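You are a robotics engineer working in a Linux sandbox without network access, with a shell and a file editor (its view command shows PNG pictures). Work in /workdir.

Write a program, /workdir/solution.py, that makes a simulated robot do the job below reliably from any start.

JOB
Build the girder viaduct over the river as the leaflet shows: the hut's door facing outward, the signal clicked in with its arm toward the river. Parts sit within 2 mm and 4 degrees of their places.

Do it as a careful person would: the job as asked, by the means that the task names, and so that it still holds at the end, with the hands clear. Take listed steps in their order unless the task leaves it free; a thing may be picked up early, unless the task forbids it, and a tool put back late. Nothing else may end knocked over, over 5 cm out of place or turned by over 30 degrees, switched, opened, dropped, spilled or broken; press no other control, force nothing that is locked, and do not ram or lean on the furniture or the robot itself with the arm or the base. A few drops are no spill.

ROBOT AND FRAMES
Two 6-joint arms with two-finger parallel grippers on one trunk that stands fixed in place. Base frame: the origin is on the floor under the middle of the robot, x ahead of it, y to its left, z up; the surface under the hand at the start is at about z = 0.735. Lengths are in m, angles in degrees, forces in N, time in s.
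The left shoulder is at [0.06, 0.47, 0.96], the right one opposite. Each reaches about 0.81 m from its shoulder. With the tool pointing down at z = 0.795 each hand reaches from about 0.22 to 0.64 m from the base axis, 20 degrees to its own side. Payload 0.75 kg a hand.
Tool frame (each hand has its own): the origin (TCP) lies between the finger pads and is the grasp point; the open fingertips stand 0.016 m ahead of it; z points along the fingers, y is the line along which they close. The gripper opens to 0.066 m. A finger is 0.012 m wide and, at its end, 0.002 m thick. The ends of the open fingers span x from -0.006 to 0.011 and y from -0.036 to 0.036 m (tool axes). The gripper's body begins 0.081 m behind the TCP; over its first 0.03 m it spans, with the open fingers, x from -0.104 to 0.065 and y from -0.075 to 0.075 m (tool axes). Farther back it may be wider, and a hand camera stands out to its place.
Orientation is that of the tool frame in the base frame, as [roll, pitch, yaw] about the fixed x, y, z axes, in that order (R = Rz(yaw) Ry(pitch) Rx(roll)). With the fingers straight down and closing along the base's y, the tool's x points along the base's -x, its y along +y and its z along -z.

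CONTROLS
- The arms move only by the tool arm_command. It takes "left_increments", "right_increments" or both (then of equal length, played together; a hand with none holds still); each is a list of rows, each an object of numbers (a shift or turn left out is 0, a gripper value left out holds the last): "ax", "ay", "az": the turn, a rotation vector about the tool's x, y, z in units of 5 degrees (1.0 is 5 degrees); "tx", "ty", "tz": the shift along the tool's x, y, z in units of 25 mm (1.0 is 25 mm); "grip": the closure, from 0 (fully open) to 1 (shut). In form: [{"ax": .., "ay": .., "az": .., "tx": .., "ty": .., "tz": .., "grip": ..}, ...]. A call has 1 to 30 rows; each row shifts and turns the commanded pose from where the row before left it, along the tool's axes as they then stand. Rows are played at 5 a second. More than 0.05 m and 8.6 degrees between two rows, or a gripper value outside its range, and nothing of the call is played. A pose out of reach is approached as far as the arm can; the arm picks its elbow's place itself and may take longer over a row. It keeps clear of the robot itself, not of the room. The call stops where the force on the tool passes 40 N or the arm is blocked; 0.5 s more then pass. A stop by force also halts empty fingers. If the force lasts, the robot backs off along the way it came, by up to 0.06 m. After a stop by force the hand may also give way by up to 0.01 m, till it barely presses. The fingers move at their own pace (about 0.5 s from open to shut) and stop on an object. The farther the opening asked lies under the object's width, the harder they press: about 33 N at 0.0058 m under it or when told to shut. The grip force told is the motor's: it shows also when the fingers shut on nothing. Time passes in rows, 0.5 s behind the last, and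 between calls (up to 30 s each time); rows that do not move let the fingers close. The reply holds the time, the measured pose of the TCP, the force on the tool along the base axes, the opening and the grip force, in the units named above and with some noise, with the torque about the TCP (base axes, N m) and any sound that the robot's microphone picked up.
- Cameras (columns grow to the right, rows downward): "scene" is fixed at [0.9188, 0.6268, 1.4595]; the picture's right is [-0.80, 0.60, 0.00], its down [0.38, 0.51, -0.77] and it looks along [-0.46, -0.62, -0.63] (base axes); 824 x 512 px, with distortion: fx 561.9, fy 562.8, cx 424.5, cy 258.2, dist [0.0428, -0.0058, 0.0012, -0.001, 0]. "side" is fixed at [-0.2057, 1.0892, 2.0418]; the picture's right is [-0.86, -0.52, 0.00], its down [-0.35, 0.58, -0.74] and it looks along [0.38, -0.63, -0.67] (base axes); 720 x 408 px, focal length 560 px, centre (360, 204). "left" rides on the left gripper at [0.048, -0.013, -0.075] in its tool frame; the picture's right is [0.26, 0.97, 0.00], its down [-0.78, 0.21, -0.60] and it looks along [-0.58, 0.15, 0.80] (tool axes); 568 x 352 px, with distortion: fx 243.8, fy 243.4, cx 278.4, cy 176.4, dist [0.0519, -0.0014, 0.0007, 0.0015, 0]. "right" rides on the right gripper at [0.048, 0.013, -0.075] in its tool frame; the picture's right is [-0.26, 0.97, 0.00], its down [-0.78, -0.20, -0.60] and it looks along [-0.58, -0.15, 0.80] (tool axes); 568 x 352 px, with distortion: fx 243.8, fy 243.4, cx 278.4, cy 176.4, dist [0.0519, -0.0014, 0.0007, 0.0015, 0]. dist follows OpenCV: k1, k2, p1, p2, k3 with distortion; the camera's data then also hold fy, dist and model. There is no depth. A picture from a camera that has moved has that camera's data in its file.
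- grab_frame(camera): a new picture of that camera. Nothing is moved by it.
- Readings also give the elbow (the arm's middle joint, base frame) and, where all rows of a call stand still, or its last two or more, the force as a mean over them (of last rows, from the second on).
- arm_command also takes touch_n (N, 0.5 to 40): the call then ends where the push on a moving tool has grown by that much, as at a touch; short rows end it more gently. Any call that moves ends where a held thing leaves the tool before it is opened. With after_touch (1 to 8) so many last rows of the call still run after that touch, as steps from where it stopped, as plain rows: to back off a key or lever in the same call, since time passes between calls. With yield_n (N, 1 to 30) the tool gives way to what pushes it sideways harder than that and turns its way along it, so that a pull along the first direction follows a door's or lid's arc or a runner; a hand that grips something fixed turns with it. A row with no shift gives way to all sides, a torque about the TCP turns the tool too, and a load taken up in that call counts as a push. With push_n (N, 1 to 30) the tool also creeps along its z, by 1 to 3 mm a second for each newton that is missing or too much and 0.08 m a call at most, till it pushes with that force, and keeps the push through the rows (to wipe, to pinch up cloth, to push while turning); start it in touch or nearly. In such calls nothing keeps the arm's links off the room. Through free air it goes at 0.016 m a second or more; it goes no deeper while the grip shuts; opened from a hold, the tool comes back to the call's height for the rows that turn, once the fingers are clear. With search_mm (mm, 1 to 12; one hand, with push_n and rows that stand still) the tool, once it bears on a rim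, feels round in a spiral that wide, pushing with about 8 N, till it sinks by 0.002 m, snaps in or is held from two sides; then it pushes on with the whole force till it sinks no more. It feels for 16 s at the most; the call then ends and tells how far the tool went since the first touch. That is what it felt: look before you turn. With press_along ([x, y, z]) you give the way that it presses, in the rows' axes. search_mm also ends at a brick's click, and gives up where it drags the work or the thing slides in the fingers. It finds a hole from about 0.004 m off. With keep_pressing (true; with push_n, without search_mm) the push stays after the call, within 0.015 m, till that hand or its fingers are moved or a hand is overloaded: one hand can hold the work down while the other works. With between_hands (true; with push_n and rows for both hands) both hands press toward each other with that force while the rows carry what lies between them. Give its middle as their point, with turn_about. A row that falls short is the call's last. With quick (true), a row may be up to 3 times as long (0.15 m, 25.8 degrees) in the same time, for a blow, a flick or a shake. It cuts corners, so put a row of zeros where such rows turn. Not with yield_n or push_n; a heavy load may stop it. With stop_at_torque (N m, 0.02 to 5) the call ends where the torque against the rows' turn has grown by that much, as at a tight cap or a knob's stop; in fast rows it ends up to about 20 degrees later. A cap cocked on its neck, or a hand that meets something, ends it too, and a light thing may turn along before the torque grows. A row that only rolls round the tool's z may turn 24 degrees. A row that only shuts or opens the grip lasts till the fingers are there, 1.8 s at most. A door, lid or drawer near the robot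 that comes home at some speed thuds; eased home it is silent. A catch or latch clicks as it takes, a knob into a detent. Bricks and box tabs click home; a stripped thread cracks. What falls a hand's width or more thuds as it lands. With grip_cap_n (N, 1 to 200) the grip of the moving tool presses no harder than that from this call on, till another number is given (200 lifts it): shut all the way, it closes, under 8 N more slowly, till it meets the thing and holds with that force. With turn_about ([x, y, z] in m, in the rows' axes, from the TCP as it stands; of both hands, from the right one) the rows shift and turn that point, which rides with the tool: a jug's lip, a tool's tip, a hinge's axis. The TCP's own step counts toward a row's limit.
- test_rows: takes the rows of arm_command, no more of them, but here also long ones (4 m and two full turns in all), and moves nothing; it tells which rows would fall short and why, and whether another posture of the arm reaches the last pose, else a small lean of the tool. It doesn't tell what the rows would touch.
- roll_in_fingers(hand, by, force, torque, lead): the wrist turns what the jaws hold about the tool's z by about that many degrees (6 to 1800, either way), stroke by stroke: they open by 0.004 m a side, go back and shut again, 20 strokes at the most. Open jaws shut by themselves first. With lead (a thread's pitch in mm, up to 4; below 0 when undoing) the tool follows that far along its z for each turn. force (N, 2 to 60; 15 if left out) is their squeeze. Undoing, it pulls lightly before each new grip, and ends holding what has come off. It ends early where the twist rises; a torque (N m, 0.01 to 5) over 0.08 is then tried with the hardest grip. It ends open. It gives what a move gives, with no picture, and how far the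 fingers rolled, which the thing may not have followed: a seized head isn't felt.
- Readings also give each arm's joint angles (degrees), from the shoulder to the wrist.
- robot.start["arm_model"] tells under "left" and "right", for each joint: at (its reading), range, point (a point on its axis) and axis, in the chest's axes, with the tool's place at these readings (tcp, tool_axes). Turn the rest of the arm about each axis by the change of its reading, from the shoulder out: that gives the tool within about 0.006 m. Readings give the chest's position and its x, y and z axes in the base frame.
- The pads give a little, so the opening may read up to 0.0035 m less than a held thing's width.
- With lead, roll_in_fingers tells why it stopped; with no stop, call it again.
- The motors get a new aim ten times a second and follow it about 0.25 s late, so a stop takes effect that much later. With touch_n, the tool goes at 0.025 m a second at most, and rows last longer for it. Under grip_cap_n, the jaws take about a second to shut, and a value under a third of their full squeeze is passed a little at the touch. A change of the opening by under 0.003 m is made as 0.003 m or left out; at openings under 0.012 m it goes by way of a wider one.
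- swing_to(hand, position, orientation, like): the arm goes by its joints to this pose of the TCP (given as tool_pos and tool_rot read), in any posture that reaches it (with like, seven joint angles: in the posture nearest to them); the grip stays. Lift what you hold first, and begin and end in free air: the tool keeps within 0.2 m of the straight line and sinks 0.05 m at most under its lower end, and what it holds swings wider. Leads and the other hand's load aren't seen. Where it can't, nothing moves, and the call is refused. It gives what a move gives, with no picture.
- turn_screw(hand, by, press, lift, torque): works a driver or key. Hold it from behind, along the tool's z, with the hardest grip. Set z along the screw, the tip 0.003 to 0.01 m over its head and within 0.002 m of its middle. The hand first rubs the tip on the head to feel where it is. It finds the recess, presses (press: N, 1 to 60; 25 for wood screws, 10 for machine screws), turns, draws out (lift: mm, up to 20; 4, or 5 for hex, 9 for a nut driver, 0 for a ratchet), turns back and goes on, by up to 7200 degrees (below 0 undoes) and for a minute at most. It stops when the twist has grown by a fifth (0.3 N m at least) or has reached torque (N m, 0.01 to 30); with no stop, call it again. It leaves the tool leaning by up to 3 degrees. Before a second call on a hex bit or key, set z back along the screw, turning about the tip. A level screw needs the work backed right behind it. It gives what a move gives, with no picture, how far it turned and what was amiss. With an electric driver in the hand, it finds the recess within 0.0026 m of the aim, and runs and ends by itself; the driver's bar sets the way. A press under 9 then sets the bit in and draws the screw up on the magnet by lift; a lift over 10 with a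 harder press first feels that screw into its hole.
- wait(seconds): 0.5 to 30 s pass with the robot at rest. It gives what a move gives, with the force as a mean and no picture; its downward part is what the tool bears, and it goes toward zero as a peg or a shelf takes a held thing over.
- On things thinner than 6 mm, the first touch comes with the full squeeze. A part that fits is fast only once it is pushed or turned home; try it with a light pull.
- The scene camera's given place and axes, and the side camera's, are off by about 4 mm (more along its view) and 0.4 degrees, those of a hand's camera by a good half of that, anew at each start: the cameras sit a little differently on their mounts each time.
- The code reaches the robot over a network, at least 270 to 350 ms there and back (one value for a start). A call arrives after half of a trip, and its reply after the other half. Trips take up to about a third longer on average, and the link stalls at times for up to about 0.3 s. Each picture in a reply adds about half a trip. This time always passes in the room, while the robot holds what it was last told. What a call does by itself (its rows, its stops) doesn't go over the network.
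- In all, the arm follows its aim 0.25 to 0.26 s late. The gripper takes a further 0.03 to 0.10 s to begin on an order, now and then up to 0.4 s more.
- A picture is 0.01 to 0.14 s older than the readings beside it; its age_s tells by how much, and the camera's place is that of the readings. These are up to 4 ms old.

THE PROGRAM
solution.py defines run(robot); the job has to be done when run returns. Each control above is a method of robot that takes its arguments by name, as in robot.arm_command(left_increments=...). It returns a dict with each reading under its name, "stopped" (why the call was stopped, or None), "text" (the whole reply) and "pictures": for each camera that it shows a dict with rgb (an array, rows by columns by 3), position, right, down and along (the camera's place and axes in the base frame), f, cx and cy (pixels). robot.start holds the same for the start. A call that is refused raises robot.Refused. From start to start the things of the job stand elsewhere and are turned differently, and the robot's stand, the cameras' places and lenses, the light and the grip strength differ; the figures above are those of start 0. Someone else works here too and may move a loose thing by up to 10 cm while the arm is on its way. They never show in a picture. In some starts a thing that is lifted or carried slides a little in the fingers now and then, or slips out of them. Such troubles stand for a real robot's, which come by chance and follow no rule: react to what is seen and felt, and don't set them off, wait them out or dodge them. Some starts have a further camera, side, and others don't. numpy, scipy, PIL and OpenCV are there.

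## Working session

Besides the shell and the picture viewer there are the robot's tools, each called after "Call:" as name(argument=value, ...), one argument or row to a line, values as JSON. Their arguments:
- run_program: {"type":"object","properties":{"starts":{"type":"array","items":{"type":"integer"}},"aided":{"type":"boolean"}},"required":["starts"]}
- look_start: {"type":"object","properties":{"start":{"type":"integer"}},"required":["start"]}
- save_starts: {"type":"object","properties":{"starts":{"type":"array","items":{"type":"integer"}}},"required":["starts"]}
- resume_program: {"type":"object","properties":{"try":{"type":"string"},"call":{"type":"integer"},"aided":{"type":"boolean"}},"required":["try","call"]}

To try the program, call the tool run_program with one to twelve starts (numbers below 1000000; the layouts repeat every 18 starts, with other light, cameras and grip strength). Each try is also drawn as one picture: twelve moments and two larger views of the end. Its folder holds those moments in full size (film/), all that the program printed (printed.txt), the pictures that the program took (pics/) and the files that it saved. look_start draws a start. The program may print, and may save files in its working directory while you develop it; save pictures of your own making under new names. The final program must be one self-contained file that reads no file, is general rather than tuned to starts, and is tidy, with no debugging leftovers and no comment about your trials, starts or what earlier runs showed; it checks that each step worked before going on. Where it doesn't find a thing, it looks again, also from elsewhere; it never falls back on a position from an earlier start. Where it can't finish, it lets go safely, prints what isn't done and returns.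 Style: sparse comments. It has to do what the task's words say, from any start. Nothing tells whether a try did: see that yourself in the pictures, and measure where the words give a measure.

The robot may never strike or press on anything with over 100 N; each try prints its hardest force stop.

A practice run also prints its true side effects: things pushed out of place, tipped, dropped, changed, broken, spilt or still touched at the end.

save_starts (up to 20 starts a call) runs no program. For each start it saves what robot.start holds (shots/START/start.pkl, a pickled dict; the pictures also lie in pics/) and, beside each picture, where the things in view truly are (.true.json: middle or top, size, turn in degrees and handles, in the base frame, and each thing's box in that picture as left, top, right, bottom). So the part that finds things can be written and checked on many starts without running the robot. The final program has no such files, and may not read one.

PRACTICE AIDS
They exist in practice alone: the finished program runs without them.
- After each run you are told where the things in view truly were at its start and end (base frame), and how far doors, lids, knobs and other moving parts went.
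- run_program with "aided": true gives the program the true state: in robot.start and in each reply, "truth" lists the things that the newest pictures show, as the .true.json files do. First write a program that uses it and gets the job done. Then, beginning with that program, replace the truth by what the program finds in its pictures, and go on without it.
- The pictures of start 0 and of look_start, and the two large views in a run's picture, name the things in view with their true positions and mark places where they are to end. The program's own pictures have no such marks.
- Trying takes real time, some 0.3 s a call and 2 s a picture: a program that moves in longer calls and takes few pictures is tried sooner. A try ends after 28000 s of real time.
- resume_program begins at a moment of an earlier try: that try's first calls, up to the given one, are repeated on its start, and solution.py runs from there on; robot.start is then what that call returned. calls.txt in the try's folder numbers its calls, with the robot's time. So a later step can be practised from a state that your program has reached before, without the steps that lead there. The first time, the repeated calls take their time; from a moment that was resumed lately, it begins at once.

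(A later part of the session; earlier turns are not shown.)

View /workdir/dev/m1.png

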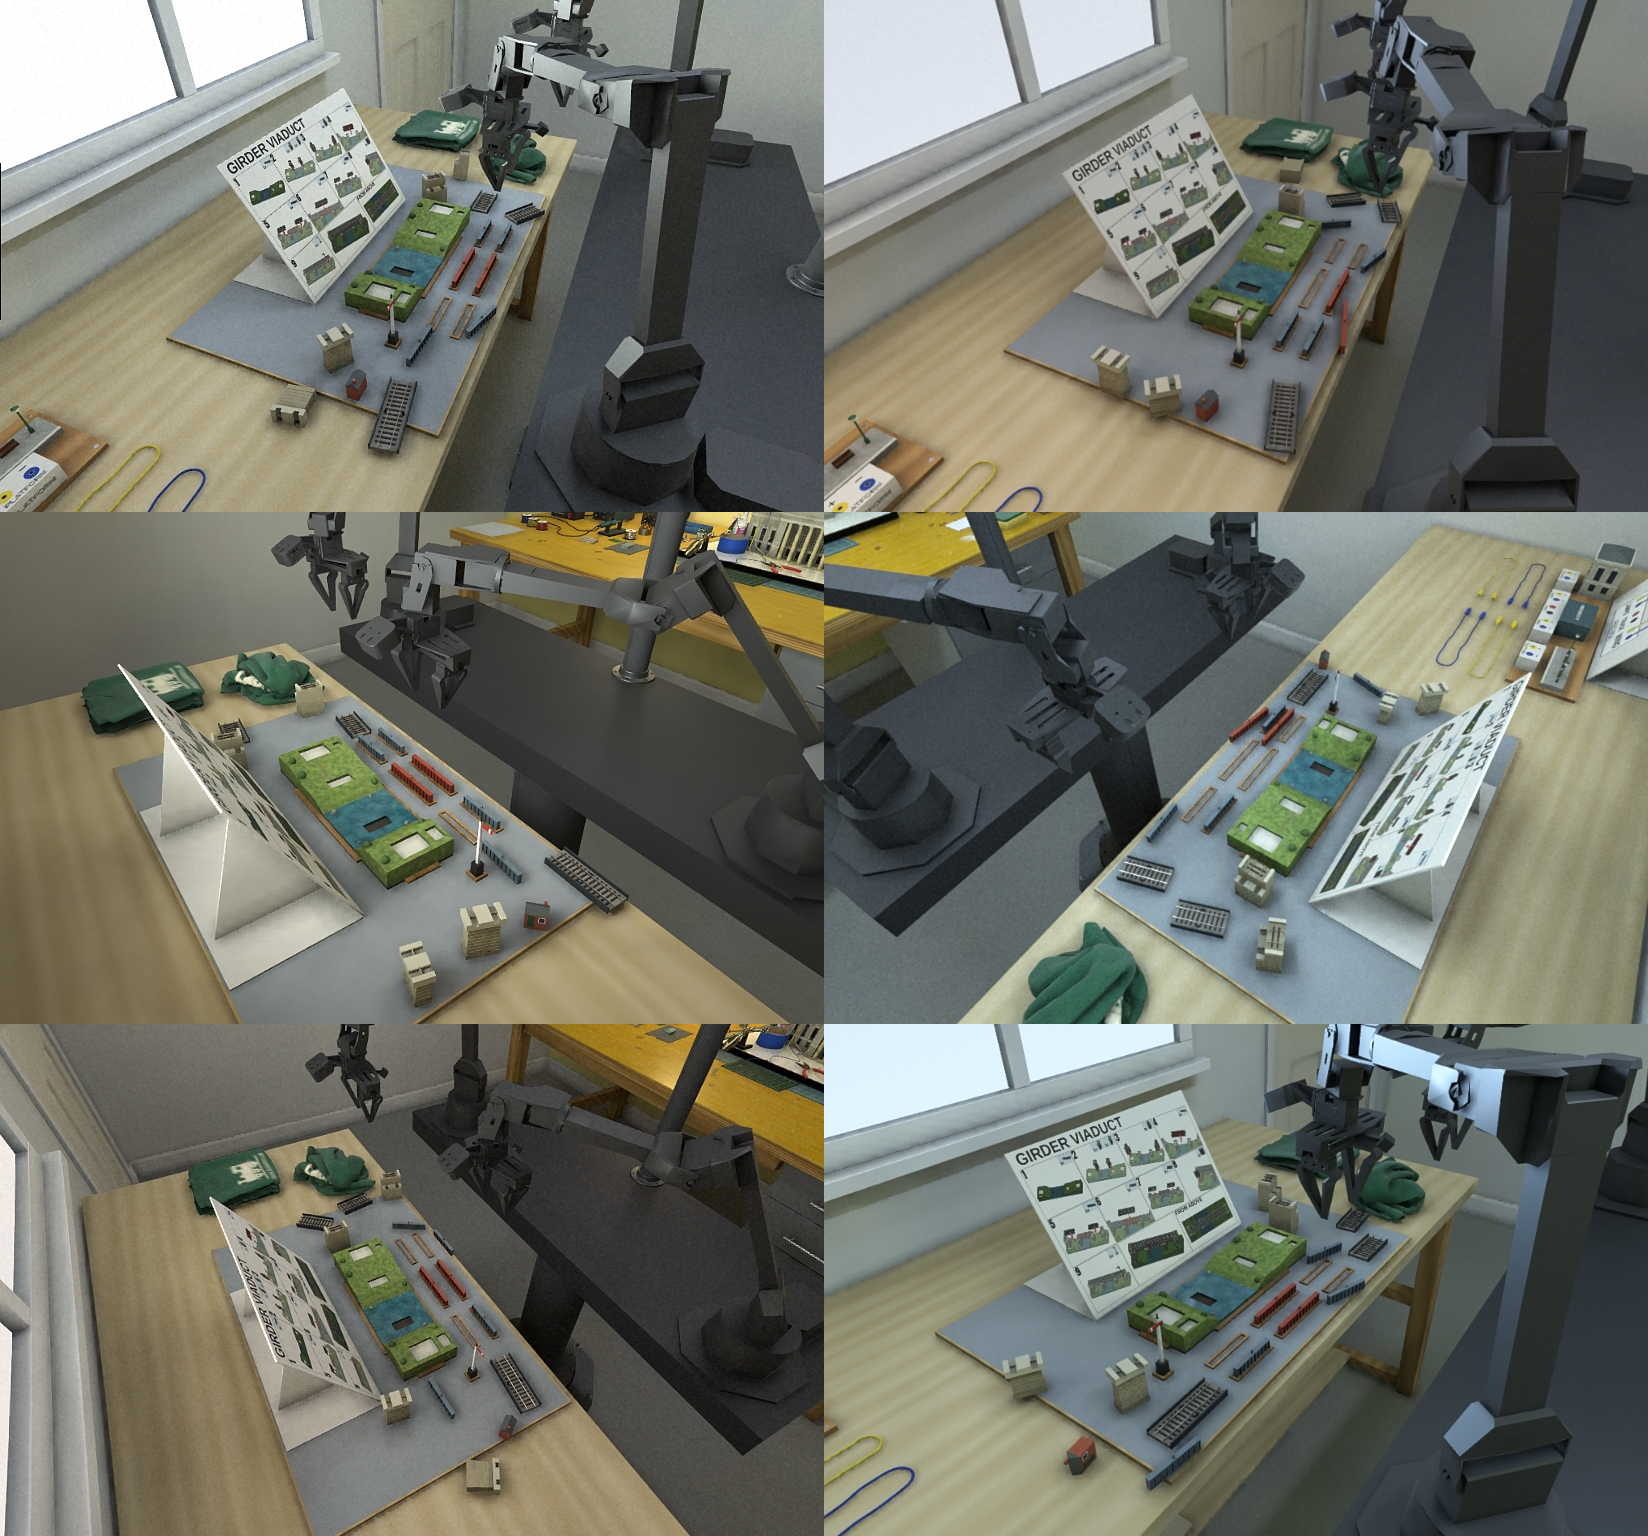

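View /workdir/dev/m2.png

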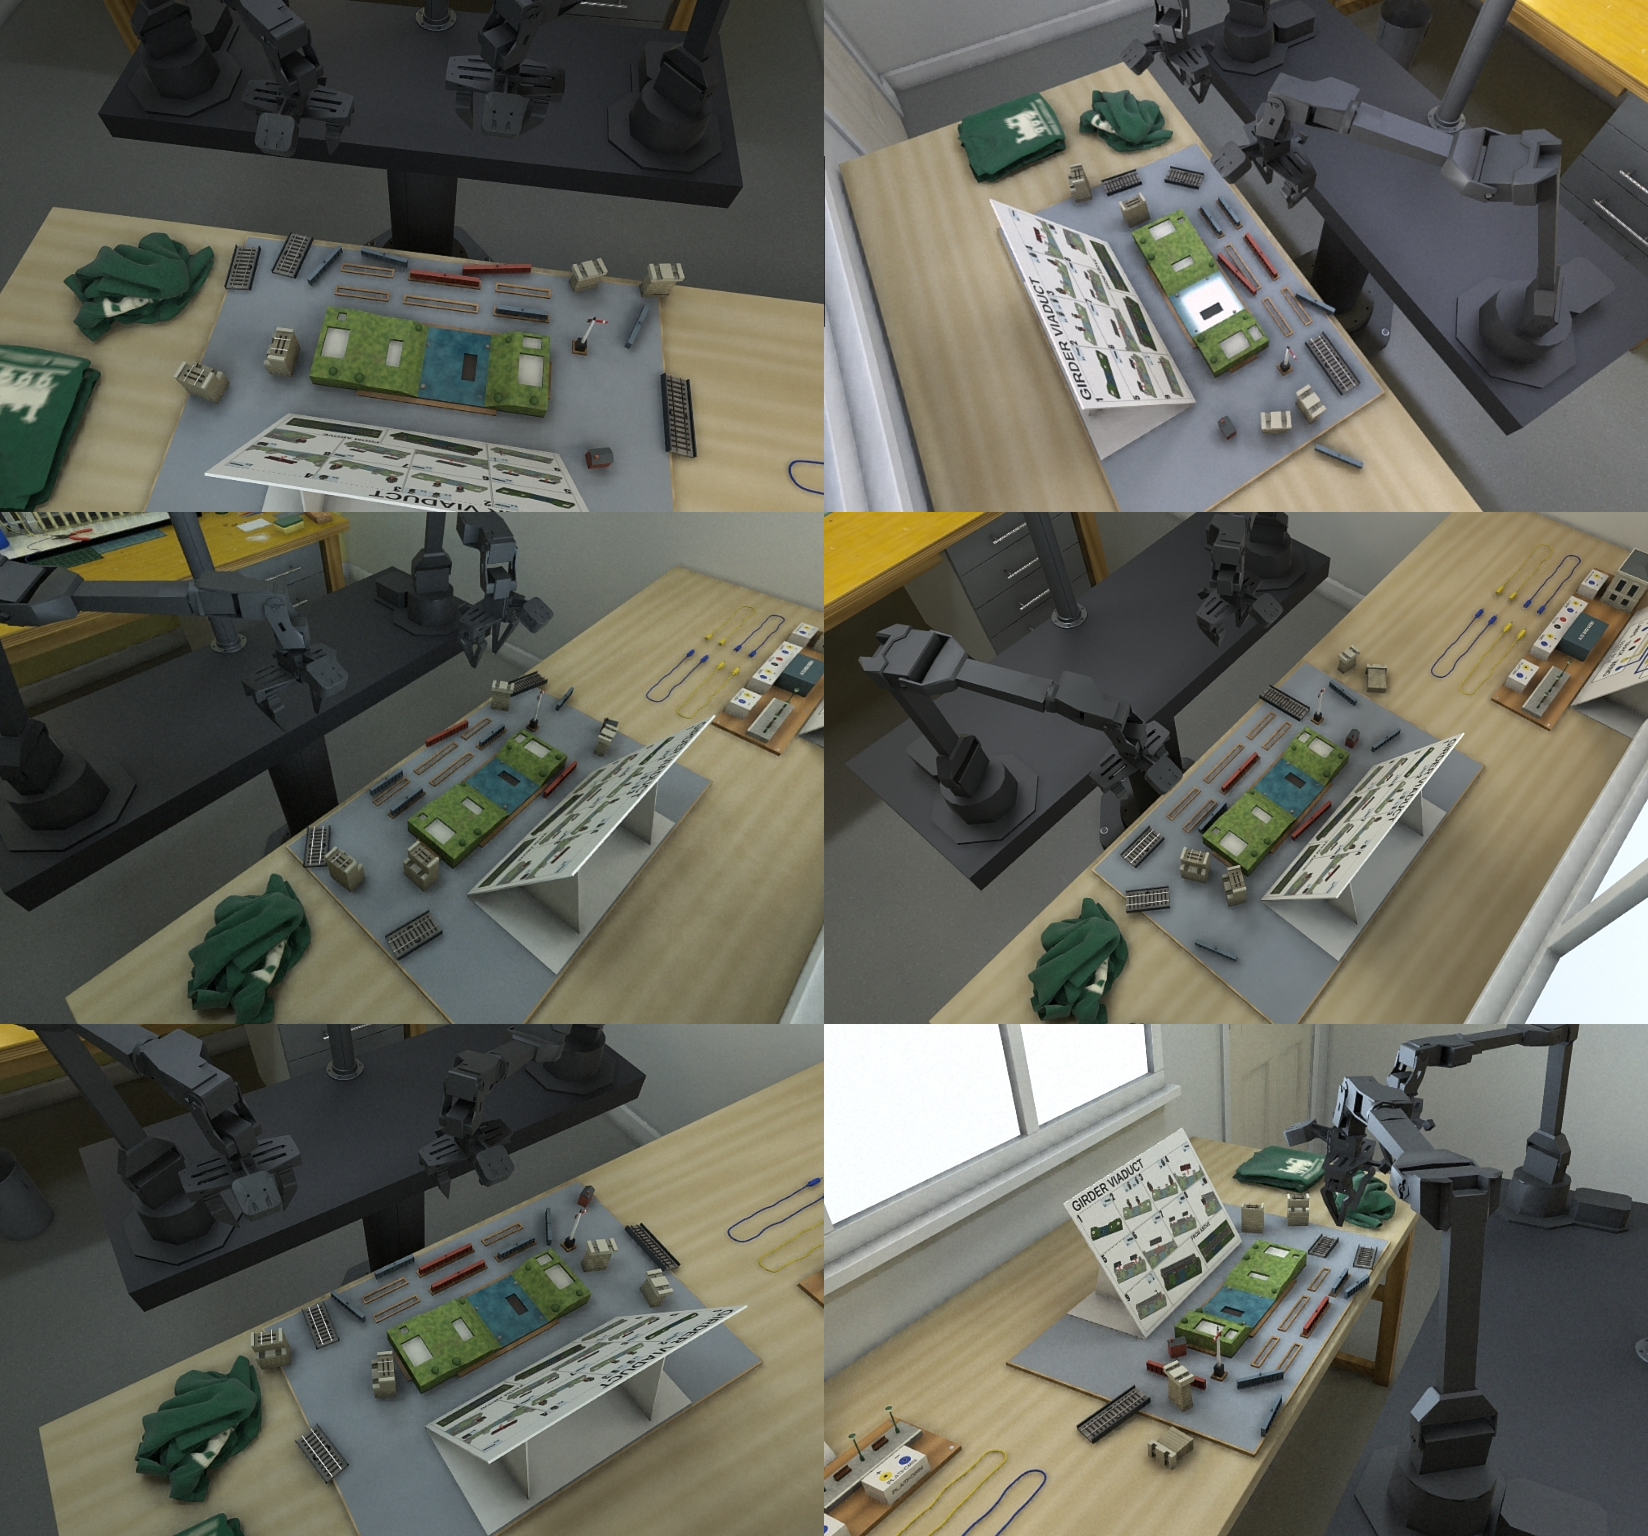

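```bash
cd /workdir; cat > dev/mini.py <<'E'
import numpy as np, time, pickle
from scipy.spatial.transform import Rotation as Rot
def pose(r,h):
    T=np.eye(4); T[:3,:3]=Rot.from_euler('xyz',r[h+'_tool_rot'],degrees=True).as_matrix(); T[:3,3]=r[h+'_tool_pos']; return T
def mk(p,yaw=0,pitch=0,roll=0):
    T=np.eye(4); T[:3,:3]=Rot.from_euler('z',yaw,degrees=True).as_matrix()@Rot.from_euler('y',-pitch,degrees=True).as_matrix()@Rot.from_euler('x',roll,degrees=True).as_matrix()@np.diag([-1,1,-1.]); T[:3,3]=p; return T
def rows(A,B,step=0.03,ang=7,grip=None):
    rv=Rot.from_matrix(A[:3,:3].T@B[:3,:3]).as_rotvec(); d=B[:3,3]-A[:3,3]
    n=int(max(1,np.ceil(np.linalg.norm(d)/step),np.ceil(np.degrees(np.linalg.norm(rv))/ang)))
    out=[]; R=A[:3,:3].copy()
    for i in range(n):
        t=R.T@d/n/0.025; a=np.degrees(rv)/n/5
        r=dict(tx=t[0],ty=t[1],tz=t[2],ax=a[0],ay=a[1],az=a[2])
        if grip is not None: r['grip']=grip
        out.append({k:float(v) for k,v in r.items()}); R=R@Rot.from_rotvec(rv/n).as_matrix()
    return out
class Bot:
    def __init__(s,robot):
        s.r=robot; s.last=robot.start; s.cmd={h:pose(robot.start,h) for h in('left','right')}
    def go(s,h,T,**k):
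        kw={a:k.pop(a) for a in ('step','ang','grip') if a in k}
        R=rows(s.cmd[h],T,**kw)
        while R:
            s.last=s.r.arm_command(**{h+'_increments':R[:30]},**k); R=R[30:]
        s.cmd[h]=T.copy(); P=pose(s.last,h)
        print(h,'t',s.last['clock'],'to',T[:3,3].round(4),'err mm',((P-T)[:3,3]*1000).round(1),'deg',np.degrees(Rot.from_matrix(P[:3,:3]@T[:3,:3].T).as_rotvec()).round(1),'F',s.last[h+'_contact_force'],s.last['stopped'],list(s.last.get('pictures',{})))
        return s.last
E
cat dev/mini.py > solution.py; cat >> solution.py <<'E'
def run(robot):
    b=Bot(robot)
    import os; print(os.getcwd(), os.cpu_count()); print([a for a in dir(robot) if a[0]!='_'])
    t=time.time(); a=np.random.rand(1000,1000); a@a; print('matmul',time.time()-t)
    r=b.go('right',mk([0.35,-0.40,1.05]))
    print(r['text']); print(r.keys())
    for p,pit in [([0.42,0.0,0.98],20),([0.50,0.05,0.97],25),([0.50,-0.05,0.97],25),([0.50,-0.13,0.97],25),([0.56,0.06,0.95],25),([0.56,-0.02,0.95],25),([0.56,-0.10,0.95],25),([0.56,-0.16,0.95],25),([0.52,0.06,0.88],25),([0.52,-0.02,0.88],25),([0.52,-0.10,0.88],25),([0.52,-0.16,0.88],25)]:
        b.go('left',mk(p,10,pit))
    r=robot.grab_frame(camera='left'); print(r['text']); print(r.keys())
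E
```

```text
(no output)
```

Call:
run_program(
  starts=[8],
  aided=true,
)

```text
start 8: the program ran to its end; ended at 21 s after 14 calls; force stops 0; side effects: none; picture: runs/002_start8/film.png
truly, at the start (base frame, m): tall pier middle [0.475, 0.296, 0.78], turned -113.0 degrees; low pier middle [0.576, 0.294, 0.772], turned -16.0 degrees; abutment middle [0.585, -0.3, 0.78], turned -103.0 degrees; abutment middle [0.366, -0.407, 0.78], turned 82.0 degrees; long girder middle [0.295, -0.05, 0.757], turned -90.0 degrees; short girder middle [0.295, 0.09, 0.757], turned -90.0 degrees; short girder middle [0.295, -0.19, 0.757], turned -90.0 degrees; long girder middle [0.343, -0.05, 0.757], turned -90.0 degrees; short girder middle [0.348, 0.198, 0.757], turned -93.0 degrees; short girder middle [0.343, -0.19, 0.757], turned -90.0 degrees; long track deck middle [0.266, 0.294, 0.75], turned -91.0 degrees; short track deck middle [0.322, -0.297, 0.75], turned 83.0 degrees; short track deck middle [0.54, -0.412, 0.75], turned 81.0 degrees; brick hut middle [0.385, 0.308, 0.765], turned 132.0 degrees; semaphore signal middle [0.39, 0.198, 0.798], turned -90.0 degrees; river scene middle [0.455, -0.05, 0.766], turned -90.0 degrees
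truly, at the end (base frame, m): tall pier middle [0.475, 0.296, 0.78], turned -113.0 degrees; low pier middle [0.576, 0.294, 0.772], turned -16.0 degrees; abutment middle [0.585, -0.3, 0.78], turned -103.0 degrees; abutment middle [0.366, -0.407, 0.78], turned 82.0 degrees; long girder middle [0.295, -0.05, 0.757], turned -90.0 degrees; short girder middle [0.295, 0.09, 0.757], turned -90.0 degrees; short girder middle [0.295, -0.19, 0.757], turned -90.0 degrees; long girder middle [0.343, -0.05, 0.757], turned -90.0 degrees; short girder middle [0.348, 0.198, 0.757], turned -93.0 degrees; short girder middle [0.343, -0.19, 0.757], turned -90.0 degrees; long track deck middle [0.266, 0.294, 0.75], turned -91.0 degrees; short track deck middle [0.322, -0.297, 0.75], turned 83.0 degrees; short track deck middle [0.54, -0.412, 0.75], turned 81.0 degrees; brick hut middle [0.385, 0.308, 0.765], turned 132.0 degrees; semaphore signal middle [0.39, 0.198, 0.798], turned -90.0 degrees; grey project board middle [0.51, -0.05, 0.742], turned -90.0 degrees
_tool_rot: [179.2, -0.5, 179.7]
left_contact_force: [6.6, -8.7, 4.4]
left_torque: [0.14, 0.14, -0.04]
left_width: 0.066
left_grip_force: 0.1
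left_joint angles: [57.9, 44.7, 0.0, 39.7, 0.0, 96.6, 57.6]
left_elbow: [0.195, 0.255, 1.1308]
right_tool_pos: [0.3495, -0.4005, 1.0439]
right_tool_rot: [-179.8, -0.9, -179.9]
right_contact_force: [0.8, 0.2, -5.5]
right_torque: [0.02, -0.2, 0.0]
right_width: 0.066
right_grip_force: 0.1
right_joint angles: [13.5, -10.8, 0.0, 105.1, 0.0, 86.7, 13.4]
right_elbow: [0.0621, -0.469, 1.2661]
right joints allow a turn about the tool's z of: [160.0, -180.0]
chest position: [-0.0001, 0.0001, 0.9601]
chest axes: [[1.0, 0.0, 0.0], [0.0, 1.0, 0.0], [0.0, 0.0, 1.0]]
dict_keys(['stopped', 'text', 'clock', 'left_tool_pos', 'left_tool_rot', 'left_contact_force', 'left_torque', 'left_width', 'left_grip_force', 'left_joint angles', 'left_elbow', 'right_tool_pos', 'right_tool_rot', 'right_contact_force', 'right_torque', 'right_width', 'right_grip_force', 'right_joint angles', 'right_elbow', "right joints allow a turn about the tool's z of", 'chest position', 'chest axes', 'truth', 'pictures'])
left t 3.2 to [0.42 0.   0.98] err mm [-1.   1.7  4.8] deg [-0.4  0.4 -0.1] F [-5.0, 8.6, -0.9] None []
left t 4.9 to [0.5  0.05 0.97] err mm [ -0.3   0.8 -10.9] deg [0.5 1.  0.2] F [14.7, -17.4, 2.1] None []
left t 6.0 to [ 0.5  -0.05  0.97] err mm [-1.4 83.4  2.4] deg [-0.4  0.  -0.2] F [-4.9, 5.4, 0.2] None []
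left t 7.0 to [ 0.5  -0.13  0.97] err mm [ -1.4 163.3   2.5] deg [-0.4  0.  -0.2] F [-3.2, 4.6, 0.2] None []
left t 9.4 to [0.56 0.06 0.95] err mm [ -1.  162.7 -11.6] deg [0.2 1.1 0.4] F [12.8, -8.4, -1.3] None []
left t 10.9 to [ 0.56 -0.02  0.95] err mm [ -4.3 161.4   0.8] deg [-0.6  0.4 -0.3] F [-11.6, 9.8, -2.3] None []
left t 12.3 to [ 0.56 -0.1   0.95] err mm [ -2.7 176.7   5.2] deg [-0.8 -0.  -0.1] F [-3.0, 3.8, 0.7] None []
left t 13.4 to [ 0.56 -0.16  0.95] err mm [ -3.1 237.5   2.3] deg [-0.5  0.2 -0. ] F [-4.8, 4.2, 0.9] None []
left t 16.1 to [0.52 0.06 0.88] err mm [ -2.7 236.5  -8.3] deg [-0.4  1.1  0.4] F [10.0, -4.9, -2.6] None []
left t 17.5 to [ 0.52 -0.02  0.88] err mm [ -4.8 237.9   1.2] deg [-0.7  0.3 -0.1] F [-8.3, 5.9, -0.1] None []
left t 18.9 to [ 0.52 -0.1   0.88] err mm [ -4.1 238.2   2.5] deg [-0.4  0.1 -0.3] F [-8.6, 7.3, 1.0] None []
left t 20.2 to [ 0.52 -0.16  0.88] err mm [ -4.9 237.4   2.9] deg [-0.3  0.2 -0.4] F [-9.9, 10.7, -0.7] None []
taken
dict_keys(['stopped', 'text', 'taken', 'truth', 'pictures'])
```

```bash
cd /workdir; ls -R runs | head -40; head -22 runs/002_start8/printed.txt | cut -c1-400; cat runs/002_start8/calls.txt | cut -c1-300
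```

```text
runs:
002_start8

runs/002_start8:
calls.txt
film
film.png
pics
printed.txt
solution.py

runs/002_start8/film:
00_0s.png
01_0s.png
02_6s.png
03_6s.png
04_6s.png
05_12s.png
06_12s.png
07_18s.png
08_18s.png
09_18s.png
10_21s.png
11_21s.png

runs/002_start8/pics:
000_left.json
000_left.png
000_right.json
000_right.png
000_scene.json
000_scene.png
000_side.json
000_side.png
017_left.json
017_left.png
/workdir/runs/002_start8 2
['Refused', 'start']
matmul 0.05538344383239746
right t 1.6 to [ 0.35 -0.4   1.05] err mm [-0.5 -0.5 -6.1] deg [-0.2  0.9  0.1] F [0.8, 0.2, -5.5] None []
clock: 1.6
left_tool_pos: [0.3515, 0.0053, 0.9607]
left_tool_rot: [179.2, -0.5, 179.7]
left_contact_force: [6.6, -8.7, 4.4]
left_torque: [0.14, 0.14, -0.04]
left_width: 0.066
left_grip_force: 0.1
left_joint angles: [57.9, 44.7, 0.0, 39.7, 0.0, 96.6, 57.6]
left_elbow: [0.195, 0.255, 1.1308]
right_tool_pos: [0.3495, -0.4005, 1.0439]
right_tool_rot: [-179.8, -0.9, -179.9]
right_contact_force: [0.8, 0.2, -5.5]
right_torque: [0.02, -0.2, 0.0]
right_width: 0.066
right_grip_force: 0.1
right_joint angles: [13.5, -10.8, 0.0, 105.1, 0.0, 86.7, 13.4]
right_elbow: [0.0621, -0.469, 1.2661]
right joints allow a turn about the tool's z of: [160.0, -180.0]
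1 1.6 s arm_command
2 3.2 s arm_command
3 4.9 s arm_command
4 6.0 s arm_command
5 7.0 s arm_command
6 9.4 s arm_command
7 10.9 s arm_command
8 12.3 s arm_command
9 13.4 s arm_command
10 16.1 s arm_command
11 17.5 s arm_command
12 18.9 s arm_command
13 20.2 s arm_command
14 20.5 s grab_frame
```

```bash
cd /workdir; cat >> dev/mini.py <<'E'
def rx(a): c,s=np.cos(a),np.sin(a); return np.array([[1,0,0],[0,c,-s],[0,s,c]])
def ry(a): c,s=np.cos(a),np.sin(a); return np.array([[c,0,s],[0,1,0],[-s,0,c]])
def rz(a): c,s=np.cos(a),np.sin(a); return np.array([[c,-s,0],[s,c,0],[0,0,1]])
SH={'left':np.array([.06,.47,.96]),'right':np.array([.06,-.47,.96])}
L1=np.hypot(.06,.3); A1=np.arctan2(.06,.3); L2=.3; L3=.1997
TOOL=np.array([[0,0,1],[0,1,0],[-1,0,0.]])
def fk(h,q):
    s=-1 if h=='left' else 1; q=np.radians(q)
    R=rz(s*q[0])@ry(q[1]); e=SH[h]+R@[.06,0,.3]; R=R@ry(q[3]-np.pi/2); w=e+R[:,0]*L2
    R=R@rx(s*q[4])@ry(q[5])@rx(s*q[6])@TOOL
    T=np.eye(4); T[:3,:3]=R; T[:3,3]=w+R[:,2]*L3; return T
def ik(h,T):
    s=-1 if h=='left' else 1
    w=T[:3,3]-T[:3,2]*L3-SH[h]; az=np.arctan2(w[1],w[0]); r=np.hypot(w[0],w[1]); d=np.hypot(r,w[2])
    if d>L1+L2-1e-4: return None
    a=np.arccos((L1*L1+d*d-L2*L2)/(2*L1*d)); b=np.arccos((L1*L1+L2*L2-d*d)/(2*L1*L2))
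    q2=np.arctan2(r,w[2])-a-A1; q4=np.pi-b+A1
    M=(rz(az)@ry(q2+q4-np.pi/2)).T@T[:3,:3]@TOOL.T
    q6=np.arccos(np.clip(M[0,0],-1,1)); q5=np.arctan2(M[1,0],-M[2,0]); q7=np.arctan2(M[0,1],M[0,2])
    q=np.degrees([s*az,q2,0,q4,s*q5,q6,s*q7])
    if q[1]>69.5 or q[5]>125 or abs(q[6])>174 or abs(q[4])>174: return None
    return q
def camT(h):
    s=1 if h=='left' else -1
    al=np.array([-.58,.15*s,.80]); al/=np.linalg.norm(al); r=np.array([.26*s,.97,0]); r-=al*(r@al); r/=np.linalg.norm(r)
    T=np.eye(4); T[:3,:3]=np.c_[r,np.cross(al,r),al]; T[:3,3]=[.048,-.013*s,-.075]; return T
def view(h,target,dist,az,el,up=30):
    """tool pose whose camera sees target `up` degrees above the picture's middle, looking along azimuth az, el degrees down"""
    e=np.radians(el); a=np.radians(az); d=np.array([np.cos(e)*np.cos(a),np.cos(e)*np.sin(a),-np.sin(e)])
    r=np.array([np.sin(a),-np.cos(a),0]); R=np.c_[r,np.cross(d,r),d]@rx(-np.radians(up))
    C=np.eye(4); C[:3,:3]=R; C[:3,3]=np.array(target)-d*dist
    return C@np.linalg.inv(camT(h))
E
python3 - <<'E'
import sys,pickle,json; sys.path.insert(0,'dev')
from mini import *
np.set_printoptions(suppress=True,precision=4)
for s in (0,3,8):
    d=pickle.load(open(f'shots/{s}/start.pkl','rb'))
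    for h in('left','right'):
        T=fk(h,d['arm_model'][h]['at']); P=pose(d,h); print((T-P)[:3,3]*1000, ik(h,P), d['arm_model'][h]['at'])
        p=d['pictures'][h]; C=np.eye(4); C[:3,:3]=np.c_[p['right'],p['down'],p['along']]; C[:3,3]=p['position']
        print((np.linalg.inv(P)@C)[:3].T.round(4).tolist(), p['f'],p['cx'],p['cy'],p['dist'])
E
```

```text
[ 0.1398 -0.2154 -0.1045] [55.455  32.6406  0.     61.0078  0.0353 87.351  55.1488] [55.45, 32.68, 0.0, 60.96, 0.05, 87.33, 55.1]
[[0.256, 0.9667, 0.0001], [-0.7753, 0.2054, -0.5972], [-0.5774, 0.1529, 0.8021], [0.0474, -0.0123, -0.0756]] 243.8 278.4 176.4 [ 0.0519 -0.0014  0.0007  0.0015  0.    ]
[ 0.4358 -0.0335 -0.0167] [19.319  -2.6979  0.     92.8137  0.2304 90.5451 19.2199] [19.29, -2.57, 0.0, 92.67, 0.23, 90.64, 19.11]
[[-0.2551, 0.967, -0.0], [-0.7763, -0.2049, -0.5962], [-0.5765, -0.1521, 0.8029], [0.0479, 0.0123, -0.0751]] 243.8 278.4 176.4 [ 0.0519 -0.0014  0.0007  0.0015  0.    ]
[ 0.2271 -0.1611 -0.1748] [55.4448 32.613   0.     61.0941 -0.0202 87.3743 55.2412] [55.43, 32.67, 0.0, 61.03, -0.01, 87.37, 55.14]
[[0.255, 0.9669, 0.0019], [-0.7758, 0.2058, -0.5966], [-0.5772, 0.1507, 0.8026], [0.0473, -0.0125, -0.0754]] 243.8 278.4 176.4 [ 0.0519 -0.0014  0.0007  0.0015  0.    ]
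[ 0.2963  0.3522 -0.082 ] [32.885   1.6462  0.     98.9517 -0.0435 80.2612 32.6896] [32.91, 1.75, 0.0, 98.84, -0.05, 80.3, 32.7]
[[-0.257, 0.9665, 0.0018], [-0.7753, -0.2051, -0.5974], [-0.577, -0.155, 0.8019], [0.048, 0.0127, -0.0751]] 243.8 278.4 176.4 [ 0.0519 -0.0014  0.0007  0.0015  0.    ]
[ 0.1626 -0.2406 -0.1382] [57.8895 44.6596  0.     39.7262  0.0243 96.6957 57.5874] [57.89, 44.78, 0.0, 39.53, 0.02, 96.78, 57.57]
[[0.2569, 0.9665, 0.001], [-0.7754, 0.2068, -0.5967], [-0.5769, 0.1525, 0.8026], [0.0476, -0.0125, -0.0756]] 243.8 278.4 176.4 [ 0.0519 -0.0014  0.0007  0.0015  0.    ]
[0.4022 0.0222 0.1154] [ 30.6253  -8.2397   0.     110.6783  -0.0368  78.2816  30.831 ] [30.58, -8.12, 0.0, 110.53, -0.02, 78.4, 30.73]
[[-0.2553, 0.9668, 0.0017], [-0.7767, -0.2041, -0.5959], [-0.5758, -0.1533, 0.803], [0.0476, 0.0123, -0.0753]] 243.8 278.4 176.4 [ 0.0519 -0.0014  0.0007  0.0015  0.    ]
```

View /workdir/runs/002_start8/pics/017_left.png

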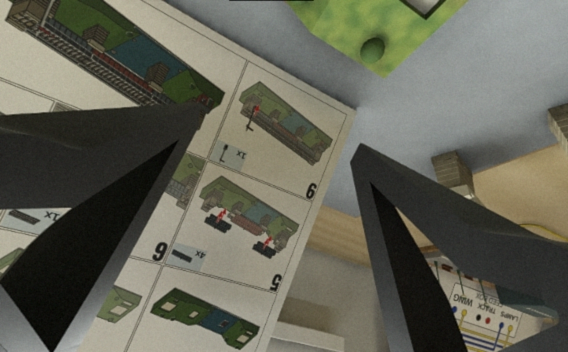

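```bash
cd /workdir; python3 - <<'E'
import sys,pickle,json,cv2; sys.path.insert(0,'dev')
import numpy as np
d=pickle.load(open('shots/7/start.pkl','rb')); p=d['pictures']['scene']
def ray(u,v):
    K=np.array([[p['f'],0,p['cx']],[0,p['fy'],p['cy']],[0,0,1]]); n=cv2.undistortPoints(np.array([[[u,v]]],float),K,p['dist'])[0,0]
    return p['right']*n[0]+p['down']*n[1]+p['along']
for u,v in [(328,318),(413,205),(180,351),(461,463)]:
    r=ray(u,v); print(p['position']+r*(0.745-p['position'][2])/r[2])
for (u,v),y in [((237,168),.15),((364,96),-.15)]:
    r=ray(u,v); print(p['position']+r*(y-p['position'][1])/r[1])
E
sed -i 's/r=np.array(\[np.sin(a),-np.cos(a),0\]); R=np.c_\[r,np.cross(d,r),d\]@rx(-np.radians(up))/r=np.array([-np.sin(a),np.cos(a),0]); R=np.c_[r,np.cross(d,r),d]@rx(-np.radians(up))/' dev/mini.py
```

```text
[0.63442753 0.20742005 0.745     ]
[ 0.6747741  -0.22511474  0.745     ]
[0.8140311  0.38215785 0.745     ]
[0.30306216 0.37936723 0.745     ]
[0.83449357 0.15       0.97721237]
[ 0.74691043 -0.15        1.02573657]
```

```bash
cd /workdir; cat >> dev/mini.py <<'E'
def shoot(b,h,target,dist,azs,el,up=25,tag=''):
    for az in azs:
        T=view(h,target,dist,az,el,up)
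        if ik(h,T) is not None:
            P=b.cmd[h]
            if np.linalg.norm(P[:3,3]-T[:3,3])>0.06 and min(P[2,3],T[2,3])<0.88:
                U=P.copy(); U[2,3]=max(0.9,P[2,3]); V=T.copy(); V[2,3]=max(0.9,T[2,3])
                if ik(h,U) is not None and ik(h,V) is not None: b.go(h,U); b.go(h,V)
            b.go(h,T); b.r.wait(seconds=0.5); r=b.r.grab_frame(camera=h); print('SHOT',tag,target,dist,az,el,T[:3,3].round(3)); return r
    print('none',tag,target)
E
cat dev/mini.py > solution.py; cat >> solution.py <<'E'
def run(robot):
    b=Bot(robot)
    b.go('right',mk([0.3,-0.45,1.05]))
    for h,ys,s in (('left',(0.10,0.0),-1),('right',(-0.2,-0.10),1)):
        for y in ys:
            for f in (0.15,0.45,0.72):
                shoot(b,h,[0.595+0.165*f,y,0.745+0.245*f],0.17,[s*a for a in (0,15,30,45)],35,15,'leaf')
        b.go(h,mk([0.3,-0.45*s,1.05]))
E
```

```text
(no output)
```

Call:
run_program(
  starts=[8],
)

```text
start 8: the program ran to its end; ended at 58 s after 41 calls; force stops 0; side effects: none; picture: runs/003_start8/film.png
truly, at the start (base frame, m): tall pier middle [0.475, 0.296, 0.78], turned -113.0 degrees; low pier middle [0.576, 0.294, 0.772], turned -16.0 degrees; abutment middle [0.585, -0.3, 0.78], turned -103.0 degrees; abutment middle [0.366, -0.407, 0.78], turned 82.0 degrees; long girder middle [0.295, -0.05, 0.757], turned -90.0 degrees; short girder middle [0.295, 0.09, 0.757], turned -90.0 degrees; short girder middle [0.295, -0.19, 0.757], turned -90.0 degrees; long girder middle [0.343, -0.05, 0.757], turned -90.0 degrees; short girder middle [0.348, 0.198, 0.757], turned -93.0 degrees; short girder middle [0.343, -0.19, 0.757], turned -90.0 degrees; long track deck middle [0.266, 0.294, 0.75],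 turned -91.0 degrees; short track deck middle [0.322, -0.297, 0.75], turned 83.0 degrees; short track deck middle [0.54, -0.412, 0.75], turned 81.0 degrees; brick hut middle [0.385, 0.308, 0.765], turned 132.0 degrees; semaphore signal middle [0.39, 0.198, 0.798], turned -90.0 degrees; river scene middle [0.455, -0.05, 0.766], turned -90.0 degrees
truly, at the end (base frame, m): tall pier middle [0.475, 0.296, 0.78], turned -113.0 degrees; low pier middle [0.576, 0.294, 0.772], turned -16.0 degrees; abutment middle [0.585, -0.3, 0.78], turned -103.0 degrees; abutment middle [0.366, -0.407, 0.78], turned 82.0 degrees; long girder middle [0.295, -0.05, 0.757], turned -90.0 degrees; short girder middle [0.295, 0.09, 0.757], turned -90.0 degrees; short girder middle [0.295, -0.19, 0.757], turned -90.0 degrees; long girder middle [0.343, -0.05, 0.757], turned -90.0 degrees; short girder middle [0.348, 0.198, 0.757], turned -93.0 degrees; short girder middle [0.343, -0.19, 0.757], turned -90.0 degrees; long track deck middle [0.266, 0.294, 0.75], turned -91.0 degrees; short track deck middle [0.322, -0.297, 0.75], turned 83.0 degrees; short track deck middle [0.54, -0.412, 0.75], turned 81.0 degrees; brick hut middle [0.385, 0.308, 0.765], turned 132.0 degrees; semaphore signal middle [0.39, 0.198, 0.798], turned -90.0 degrees; green club t-shirt middle [0.383, -0.58, 0.765], its own corners (two of the hem, then the upper outer ends) [[0.306, -0.559, 0.737], [0.372, -0.609, 0.74], [0.371, -0.666, 0.736], [0.328, -0.491, 0.736]], the middle of its top edge [0.482, -0.605, 0.744], 18% lying open
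72] err mm [0.5 0.8 3.2] deg [-0.7  0.1  0.3] F [-10.2, 9.3, 0.6] None []
left t 16.6 to [0.5652 0.0152 0.9   ] err mm [-1.8 -0.5  2.6] deg [0.  0.1 0.1] F [-13.0, 14.3, -0.1] None []
left t 18.0 to [0.5652 0.0152 0.8437] err mm [ 0.2 -3.4  7.8] deg [-0.5 -0.3  0.1] F [2.4, -1.7, 3.9] None []
SHOT leaf [0.61975, 0.0, 0.78175] 0.17 -15 35 [0.565 0.015 0.844]
none leaf [0.66925, 0.0, 0.85525]
none leaf [0.7138, 0.0, 0.9214]
left t 24.6 to [0.3  0.45 1.05] err mm [ 0.4  0.3 -3. ] deg [-0.8  0.1  0. ] F [4.9, 0.0, -0.2] None []
right t 25.6 to [ 0.3  -0.45  1.05] err mm [ 0.8 -0.2 -1.6] deg [ 0.1  0.2 -0.3] F [1.7, 1.4, 0.1] None []
right t 29.3 to [ 0.5632 -0.2006  0.9   ] err mm [-2.5 -2.3 -1.8] deg [-0.3  0.9 -0.2] F [-7.8, -5.3, 0.7] None []
right t 30.6 to [ 0.5632 -0.2006  0.8437] err mm [1.4 0.2 4.1] deg [ 0.1  0.2 -0.4] F [2.2, 1.4, 3.8] None []
SHOT leaf [0.61975, -0.2, 0.78175] 0.17 0 35 [ 0.563 -0.201  0.844]
right t 33.7 to [ 0.5632 -0.2006  0.9   ] err mm [ -2.3  -2.5 -17.7] deg [-0.8  1.6 -0.2] F [0.8, 0.0, -5.5] None []
right t 35.0 to [ 0.6127 -0.2006  0.9172] err mm [-1.6 -1.9 -1.9] deg [-0.   0.5 -0.2] F [-11.7, -6.6, 0.2] None []
right t 36.1 to [ 0.6127 -0.2006  0.9172] err mm [-1.3 -1.5 -1.7] deg [-0.   0.4 -0.3] F [-11.7, -7.2, -0.4] None []
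SHOT leaf [0.66925, -0.2, 0.85525] 0.17 0 35 [ 0.613 -0.201  0.917]
right t 39.4 to [ 0.6572 -0.2006  0.9833] err mm [ 0.1 -0.5 -3. ] deg [-0.   0.5 -0.2] F [-17.1, -7.9, -4.7] None []
SHOT leaf [0.7138, -0.2, 0.9214] 0.17 0 35 [ 0.657 -0.201  0.983]
right t 42.5 to [ 0.6572 -0.2006  0.9833] err mm [ 0.4 -0.3 -2.3] deg [ 0.   0.5 -0.2] F [-15.6, -8.5, -4.3] None []
right t 44.5 to [ 0.5632 -0.1006  0.9   ] err mm [-0.3  1.  -7.4] deg [-0.5  0.9  0. ] F [8.7, 8.2, 0.9] None []
right t 45.7 to [ 0.5632 -0.1006  0.8437] err mm [0.9 0.7 4.2] deg [ 0.3  0.1 -0.1] F [1.4, 2.7, 2.7] None []
SHOT leaf [0.61975, -0.1, 0.78175] 0.17 0 35 [ 0.563 -0.101  0.844]
right t 48.9 to [ 0.5632 -0.1006  0.9   ] err mm [ -1.9  -3.  -21.3] deg [-1.4  1.5 -0.1] F [0.5, 0.4, -5.2] None []
right t 50.2 to [ 0.6127 -0.1006  0.9172] err mm [ 0.9 -3.5 -2.2] deg [-0.3  0.4 -0.3] F [-14.5, -12.4, -1.6] None []
right t 51.3 to [ 0.6127 -0.1006  0.9172] err mm [ 1.4 -2.5 -1.9] deg [-0.2  0.4 -0.3] F [-16.4, -14.0, -2.2] None []
SHOT leaf [0.66925, -0.1, 0.85525] 0.17 0 35 [ 0.613 -0.101  0.917]
none leaf [0.7138, -0.1, 0.9214]
right t 57.5 to [ 0.3  -0.45  1.05] err mm [ 3.4 -1.3  0.1] deg [ 0.3 -0.2  0.1] F [6.3, 0.5, 3.1] None []
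```

```bash
cd /workdir; cat > dev/mont.py <<'E'
import sys,glob
from PIL import Image
def mont(files,out,cols=3,scale=1.0,rot=True,crop=None):
    ims=[Image.open(f).convert('RGB') if isinstance(f,str) else Image.fromarray(f) for f in files]
    if crop: ims=[i.crop(crop) for i in ims]
    if rot: ims=[i.rotate(180) for i in ims]
    w,h=int(max(i.size[0] for i in ims)*scale),int(max(i.size[1] for i in ims)*scale)
    W=Image.new('RGB',(w*cols,h*((len(ims)+cols-1)//cols)))
    for k,i in enumerate(ims): W.paste(i.resize((int(i.size[0]*scale),int(i.size[1]*scale)),Image.LANCZOS),((k%cols)*w,(k//cols)*h))
    W.save(out)
E
python3 - <<'E'
import sys,glob; sys.path.insert(0,'/workdir/dev')
from mont import mont
f=[x for x in sorted(glob.glob('/workdir/runs/003_start8/pics/*.png')) if '000_' not in x]; print(len(f))
mont(f,'/workdir/dev/a.png',3,1.0)
E
```

```text
8
```

View /workdir/dev/a.png

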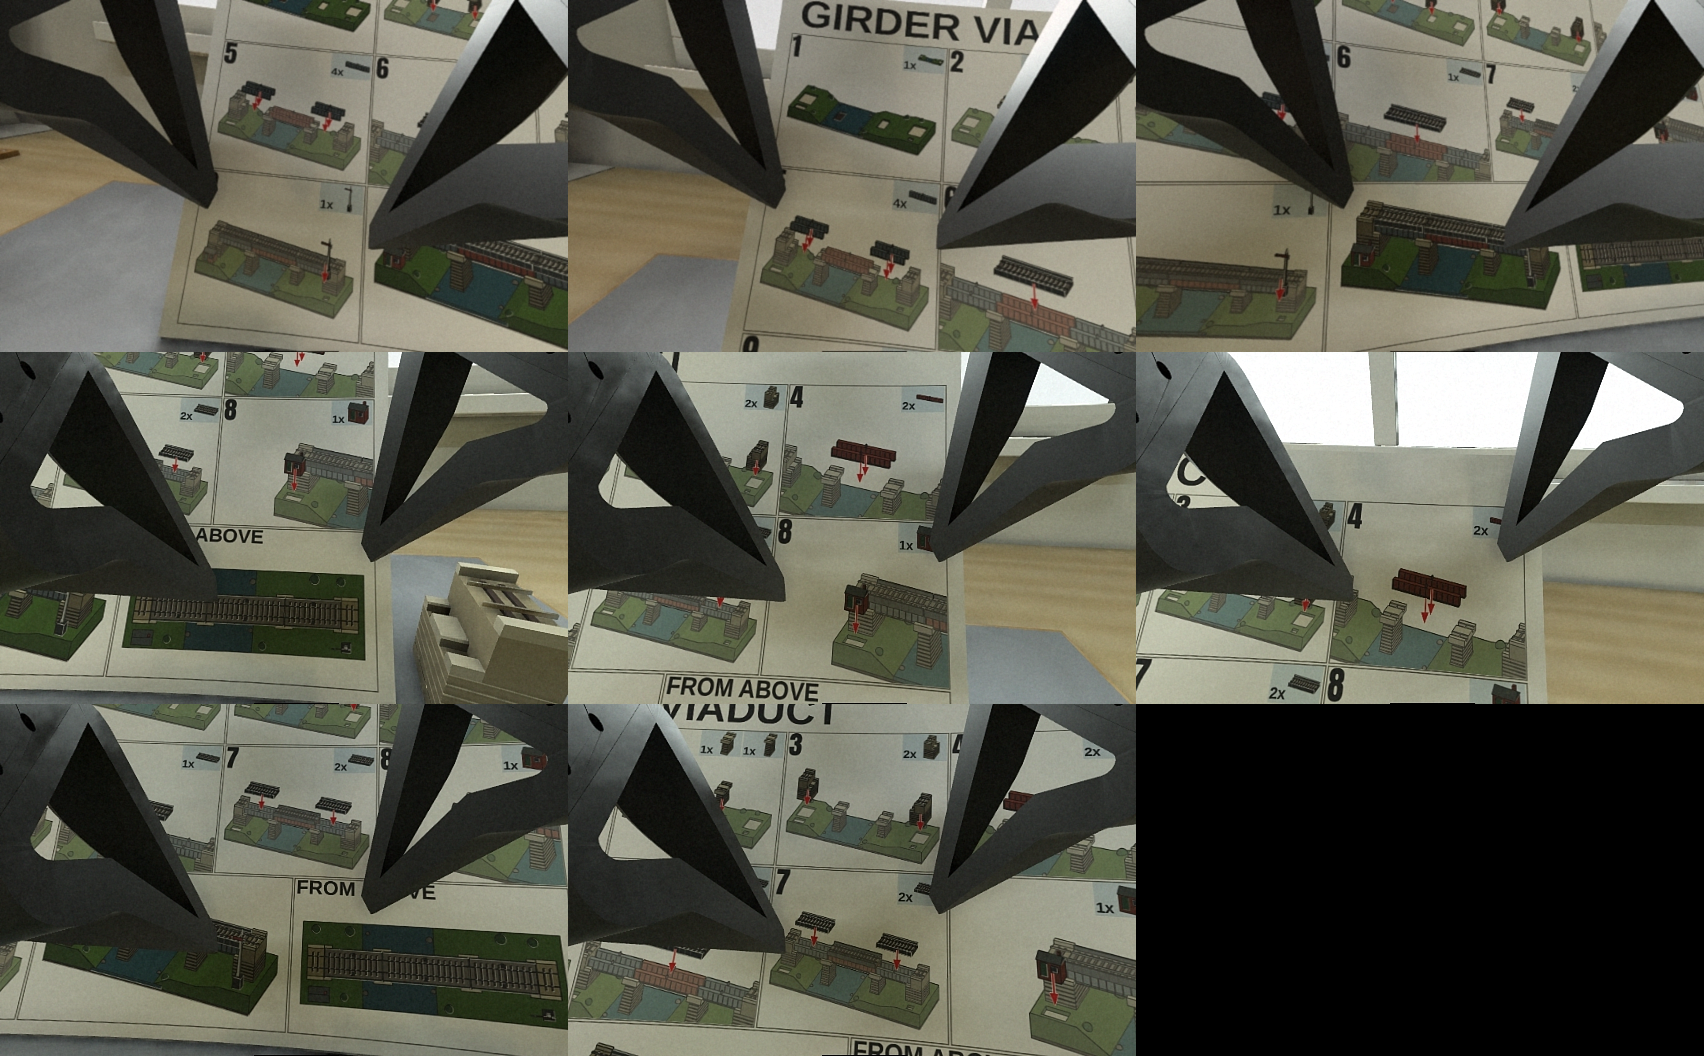

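```bash
cd /workdir; cat dev/mini.py > solution.py; cat >> solution.py <<'E'
import sys
def run(robot):
    sys.stdout=open('log.txt','w')
    b=Bot(robot); out=[]
    b.go('right',mk([0.3,-0.45,1.05]))
    jobs=[('left','tall',[0.475,0.296,0.80],0.125),('left','low',[0.576,0.294,0.785],0.12),('left','hut',[0.385,0.308,0.775],0.125),
      ('left','signal',[0.39,0.198,0.80],0.16),('left','ldeck',[0.266,0.294,0.755],0.12),('left','sgird',[0.295,0.09,0.765],0.11),('left','lgird',[0.295,-0.03,0.765],0.12),
      ('left','riverL',[0.445,0.09,0.785],0.13),('left','riverLM',[0.445,0.02,0.775],0.14),
      ('right','abut',[0.366,-0.407,0.80],0.125),('right','abut2',[0.585,-0.30,0.80],0.125),('right','sdeck',[0.322,-0.297,0.755],0.11),('right','riverR',[0.445,-0.19,0.785],0.13),('right','riverRM',[0.445,-0.11,0.785],0.14)]
    for h,tag,t,d in jobs:
        if tag=='abut': b.go('left',mk([0.3,0.45,1.05]))
        az0=np.degrees(np.arctan2(t[1]-SH[h][1],t[0]-SH[h][0]))
        for da,el,up in [(-130,65,20),(-90,55,20),(-45,45,20),(0,35,20),(0,85,22),(45,45,20),(90,55,20),(130,65,20)]:
            r=shoot(b,h,t,d,[az0+da],el,up,tag)
            if r: out.append((tag,h,r['pictures'][h],b.last))
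    pickle.dump(out,open('views.pkl','wb')); sys.stdout.flush()
E
```

```text
(no output)
```

Call:
run_program(
  starts=[8],
)

```text
start 8: the program ran to its end; ended at 378 s after 333 calls; force stops 3, the hardest at 40 N; side effects: none; picture: runs/004_start8/film.png
truly, at the start (base frame, m): tall pier middle [0.475, 0.296, 0.78], turned -113.0 degrees; low pier middle [0.576, 0.294, 0.772], turned -16.0 degrees; abutment middle [0.585, -0.3, 0.78], turned -103.0 degrees; abutment middle [0.366, -0.407, 0.78], turned 82.0 degrees; long girder middle [0.295, -0.05, 0.757], turned -90.0 degrees; short girder middle [0.295, 0.09, 0.757], turned -90.0 degrees; short girder middle [0.295, -0.19, 0.757], turned -90.0 degrees; long girder middle [0.343, -0.05, 0.757], turned -90.0 degrees; short girder middle [0.348, 0.198, 0.757], turned -93.0 degrees; short girder middle [0.343, -0.19, 0.757], turned -90.0 degrees; long track deck middle [0.266, 0.294, 0.75], turned -91.0 degrees; short track deck middle [0.322, -0.297, 0.75], turned 83.0 degrees; short track deck middle [0.54, -0.412, 0.75], turned 81.0 degrees; brick hut middle [0.385, 0.308, 0.765], turned 132.0 degrees; semaphore signal middle [0.39, 0.198, 0.798], turned -90.0 degrees; river scene middle [0.455, -0.05, 0.766], turned -90.0 degrees
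truly, at the end (base frame, m): tall pier middle [0.462, 0.293, 0.78], turned -111.0 degrees; low pier middle [0.576, 0.294, 0.772], turned -16.0 degrees; abutment middle [0.585, -0.3, 0.78], turned -103.0 degrees; abutment middle [0.358, -0.48, 0.759], turned 88.0 degrees; long girder middle [0.295, -0.05, 0.757], turned -90.0 degrees; short girder middle [0.295, 0.09, 0.757], turned -90.0 degrees; short girder middle [0.295, -0.19, 0.757], turned -90.0 degrees; long girder middle [0.343, -0.05, 0.757], turned -90.0 degrees; short girder middle [0.348, 0.198, 0.757], turned -93.0 degrees; short girder middle [0.343, -0.19, 0.757], turned -90.0 degrees; long track deck middle [0.266, 0.294, 0.75], turned -91.0 degrees; short track deck middle [0.321, -0.305, 0.75], turned 101.0 degrees; short track deck middle [0.54, -0.412, 0.75], turned 82.0 degrees; brick hut middle [0.385, 0.308, 0.765], turned 132.0 degrees; semaphore signal middle [0.39, 0.197, 0.798], turned -90.0 degrees; green club t-shirt middle [0.383, -0.581, 0.763], its own corners (two of the hem, then the upper outer ends) [[0.306, -0.56, 0.737], [0.372, -0.609, 0.739], [0.371, -0.666, 0.736], [0.328, -0.493, 0.736]], the middle of its top edge [0.482, -0.605, 0.744], 18% lying open
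```

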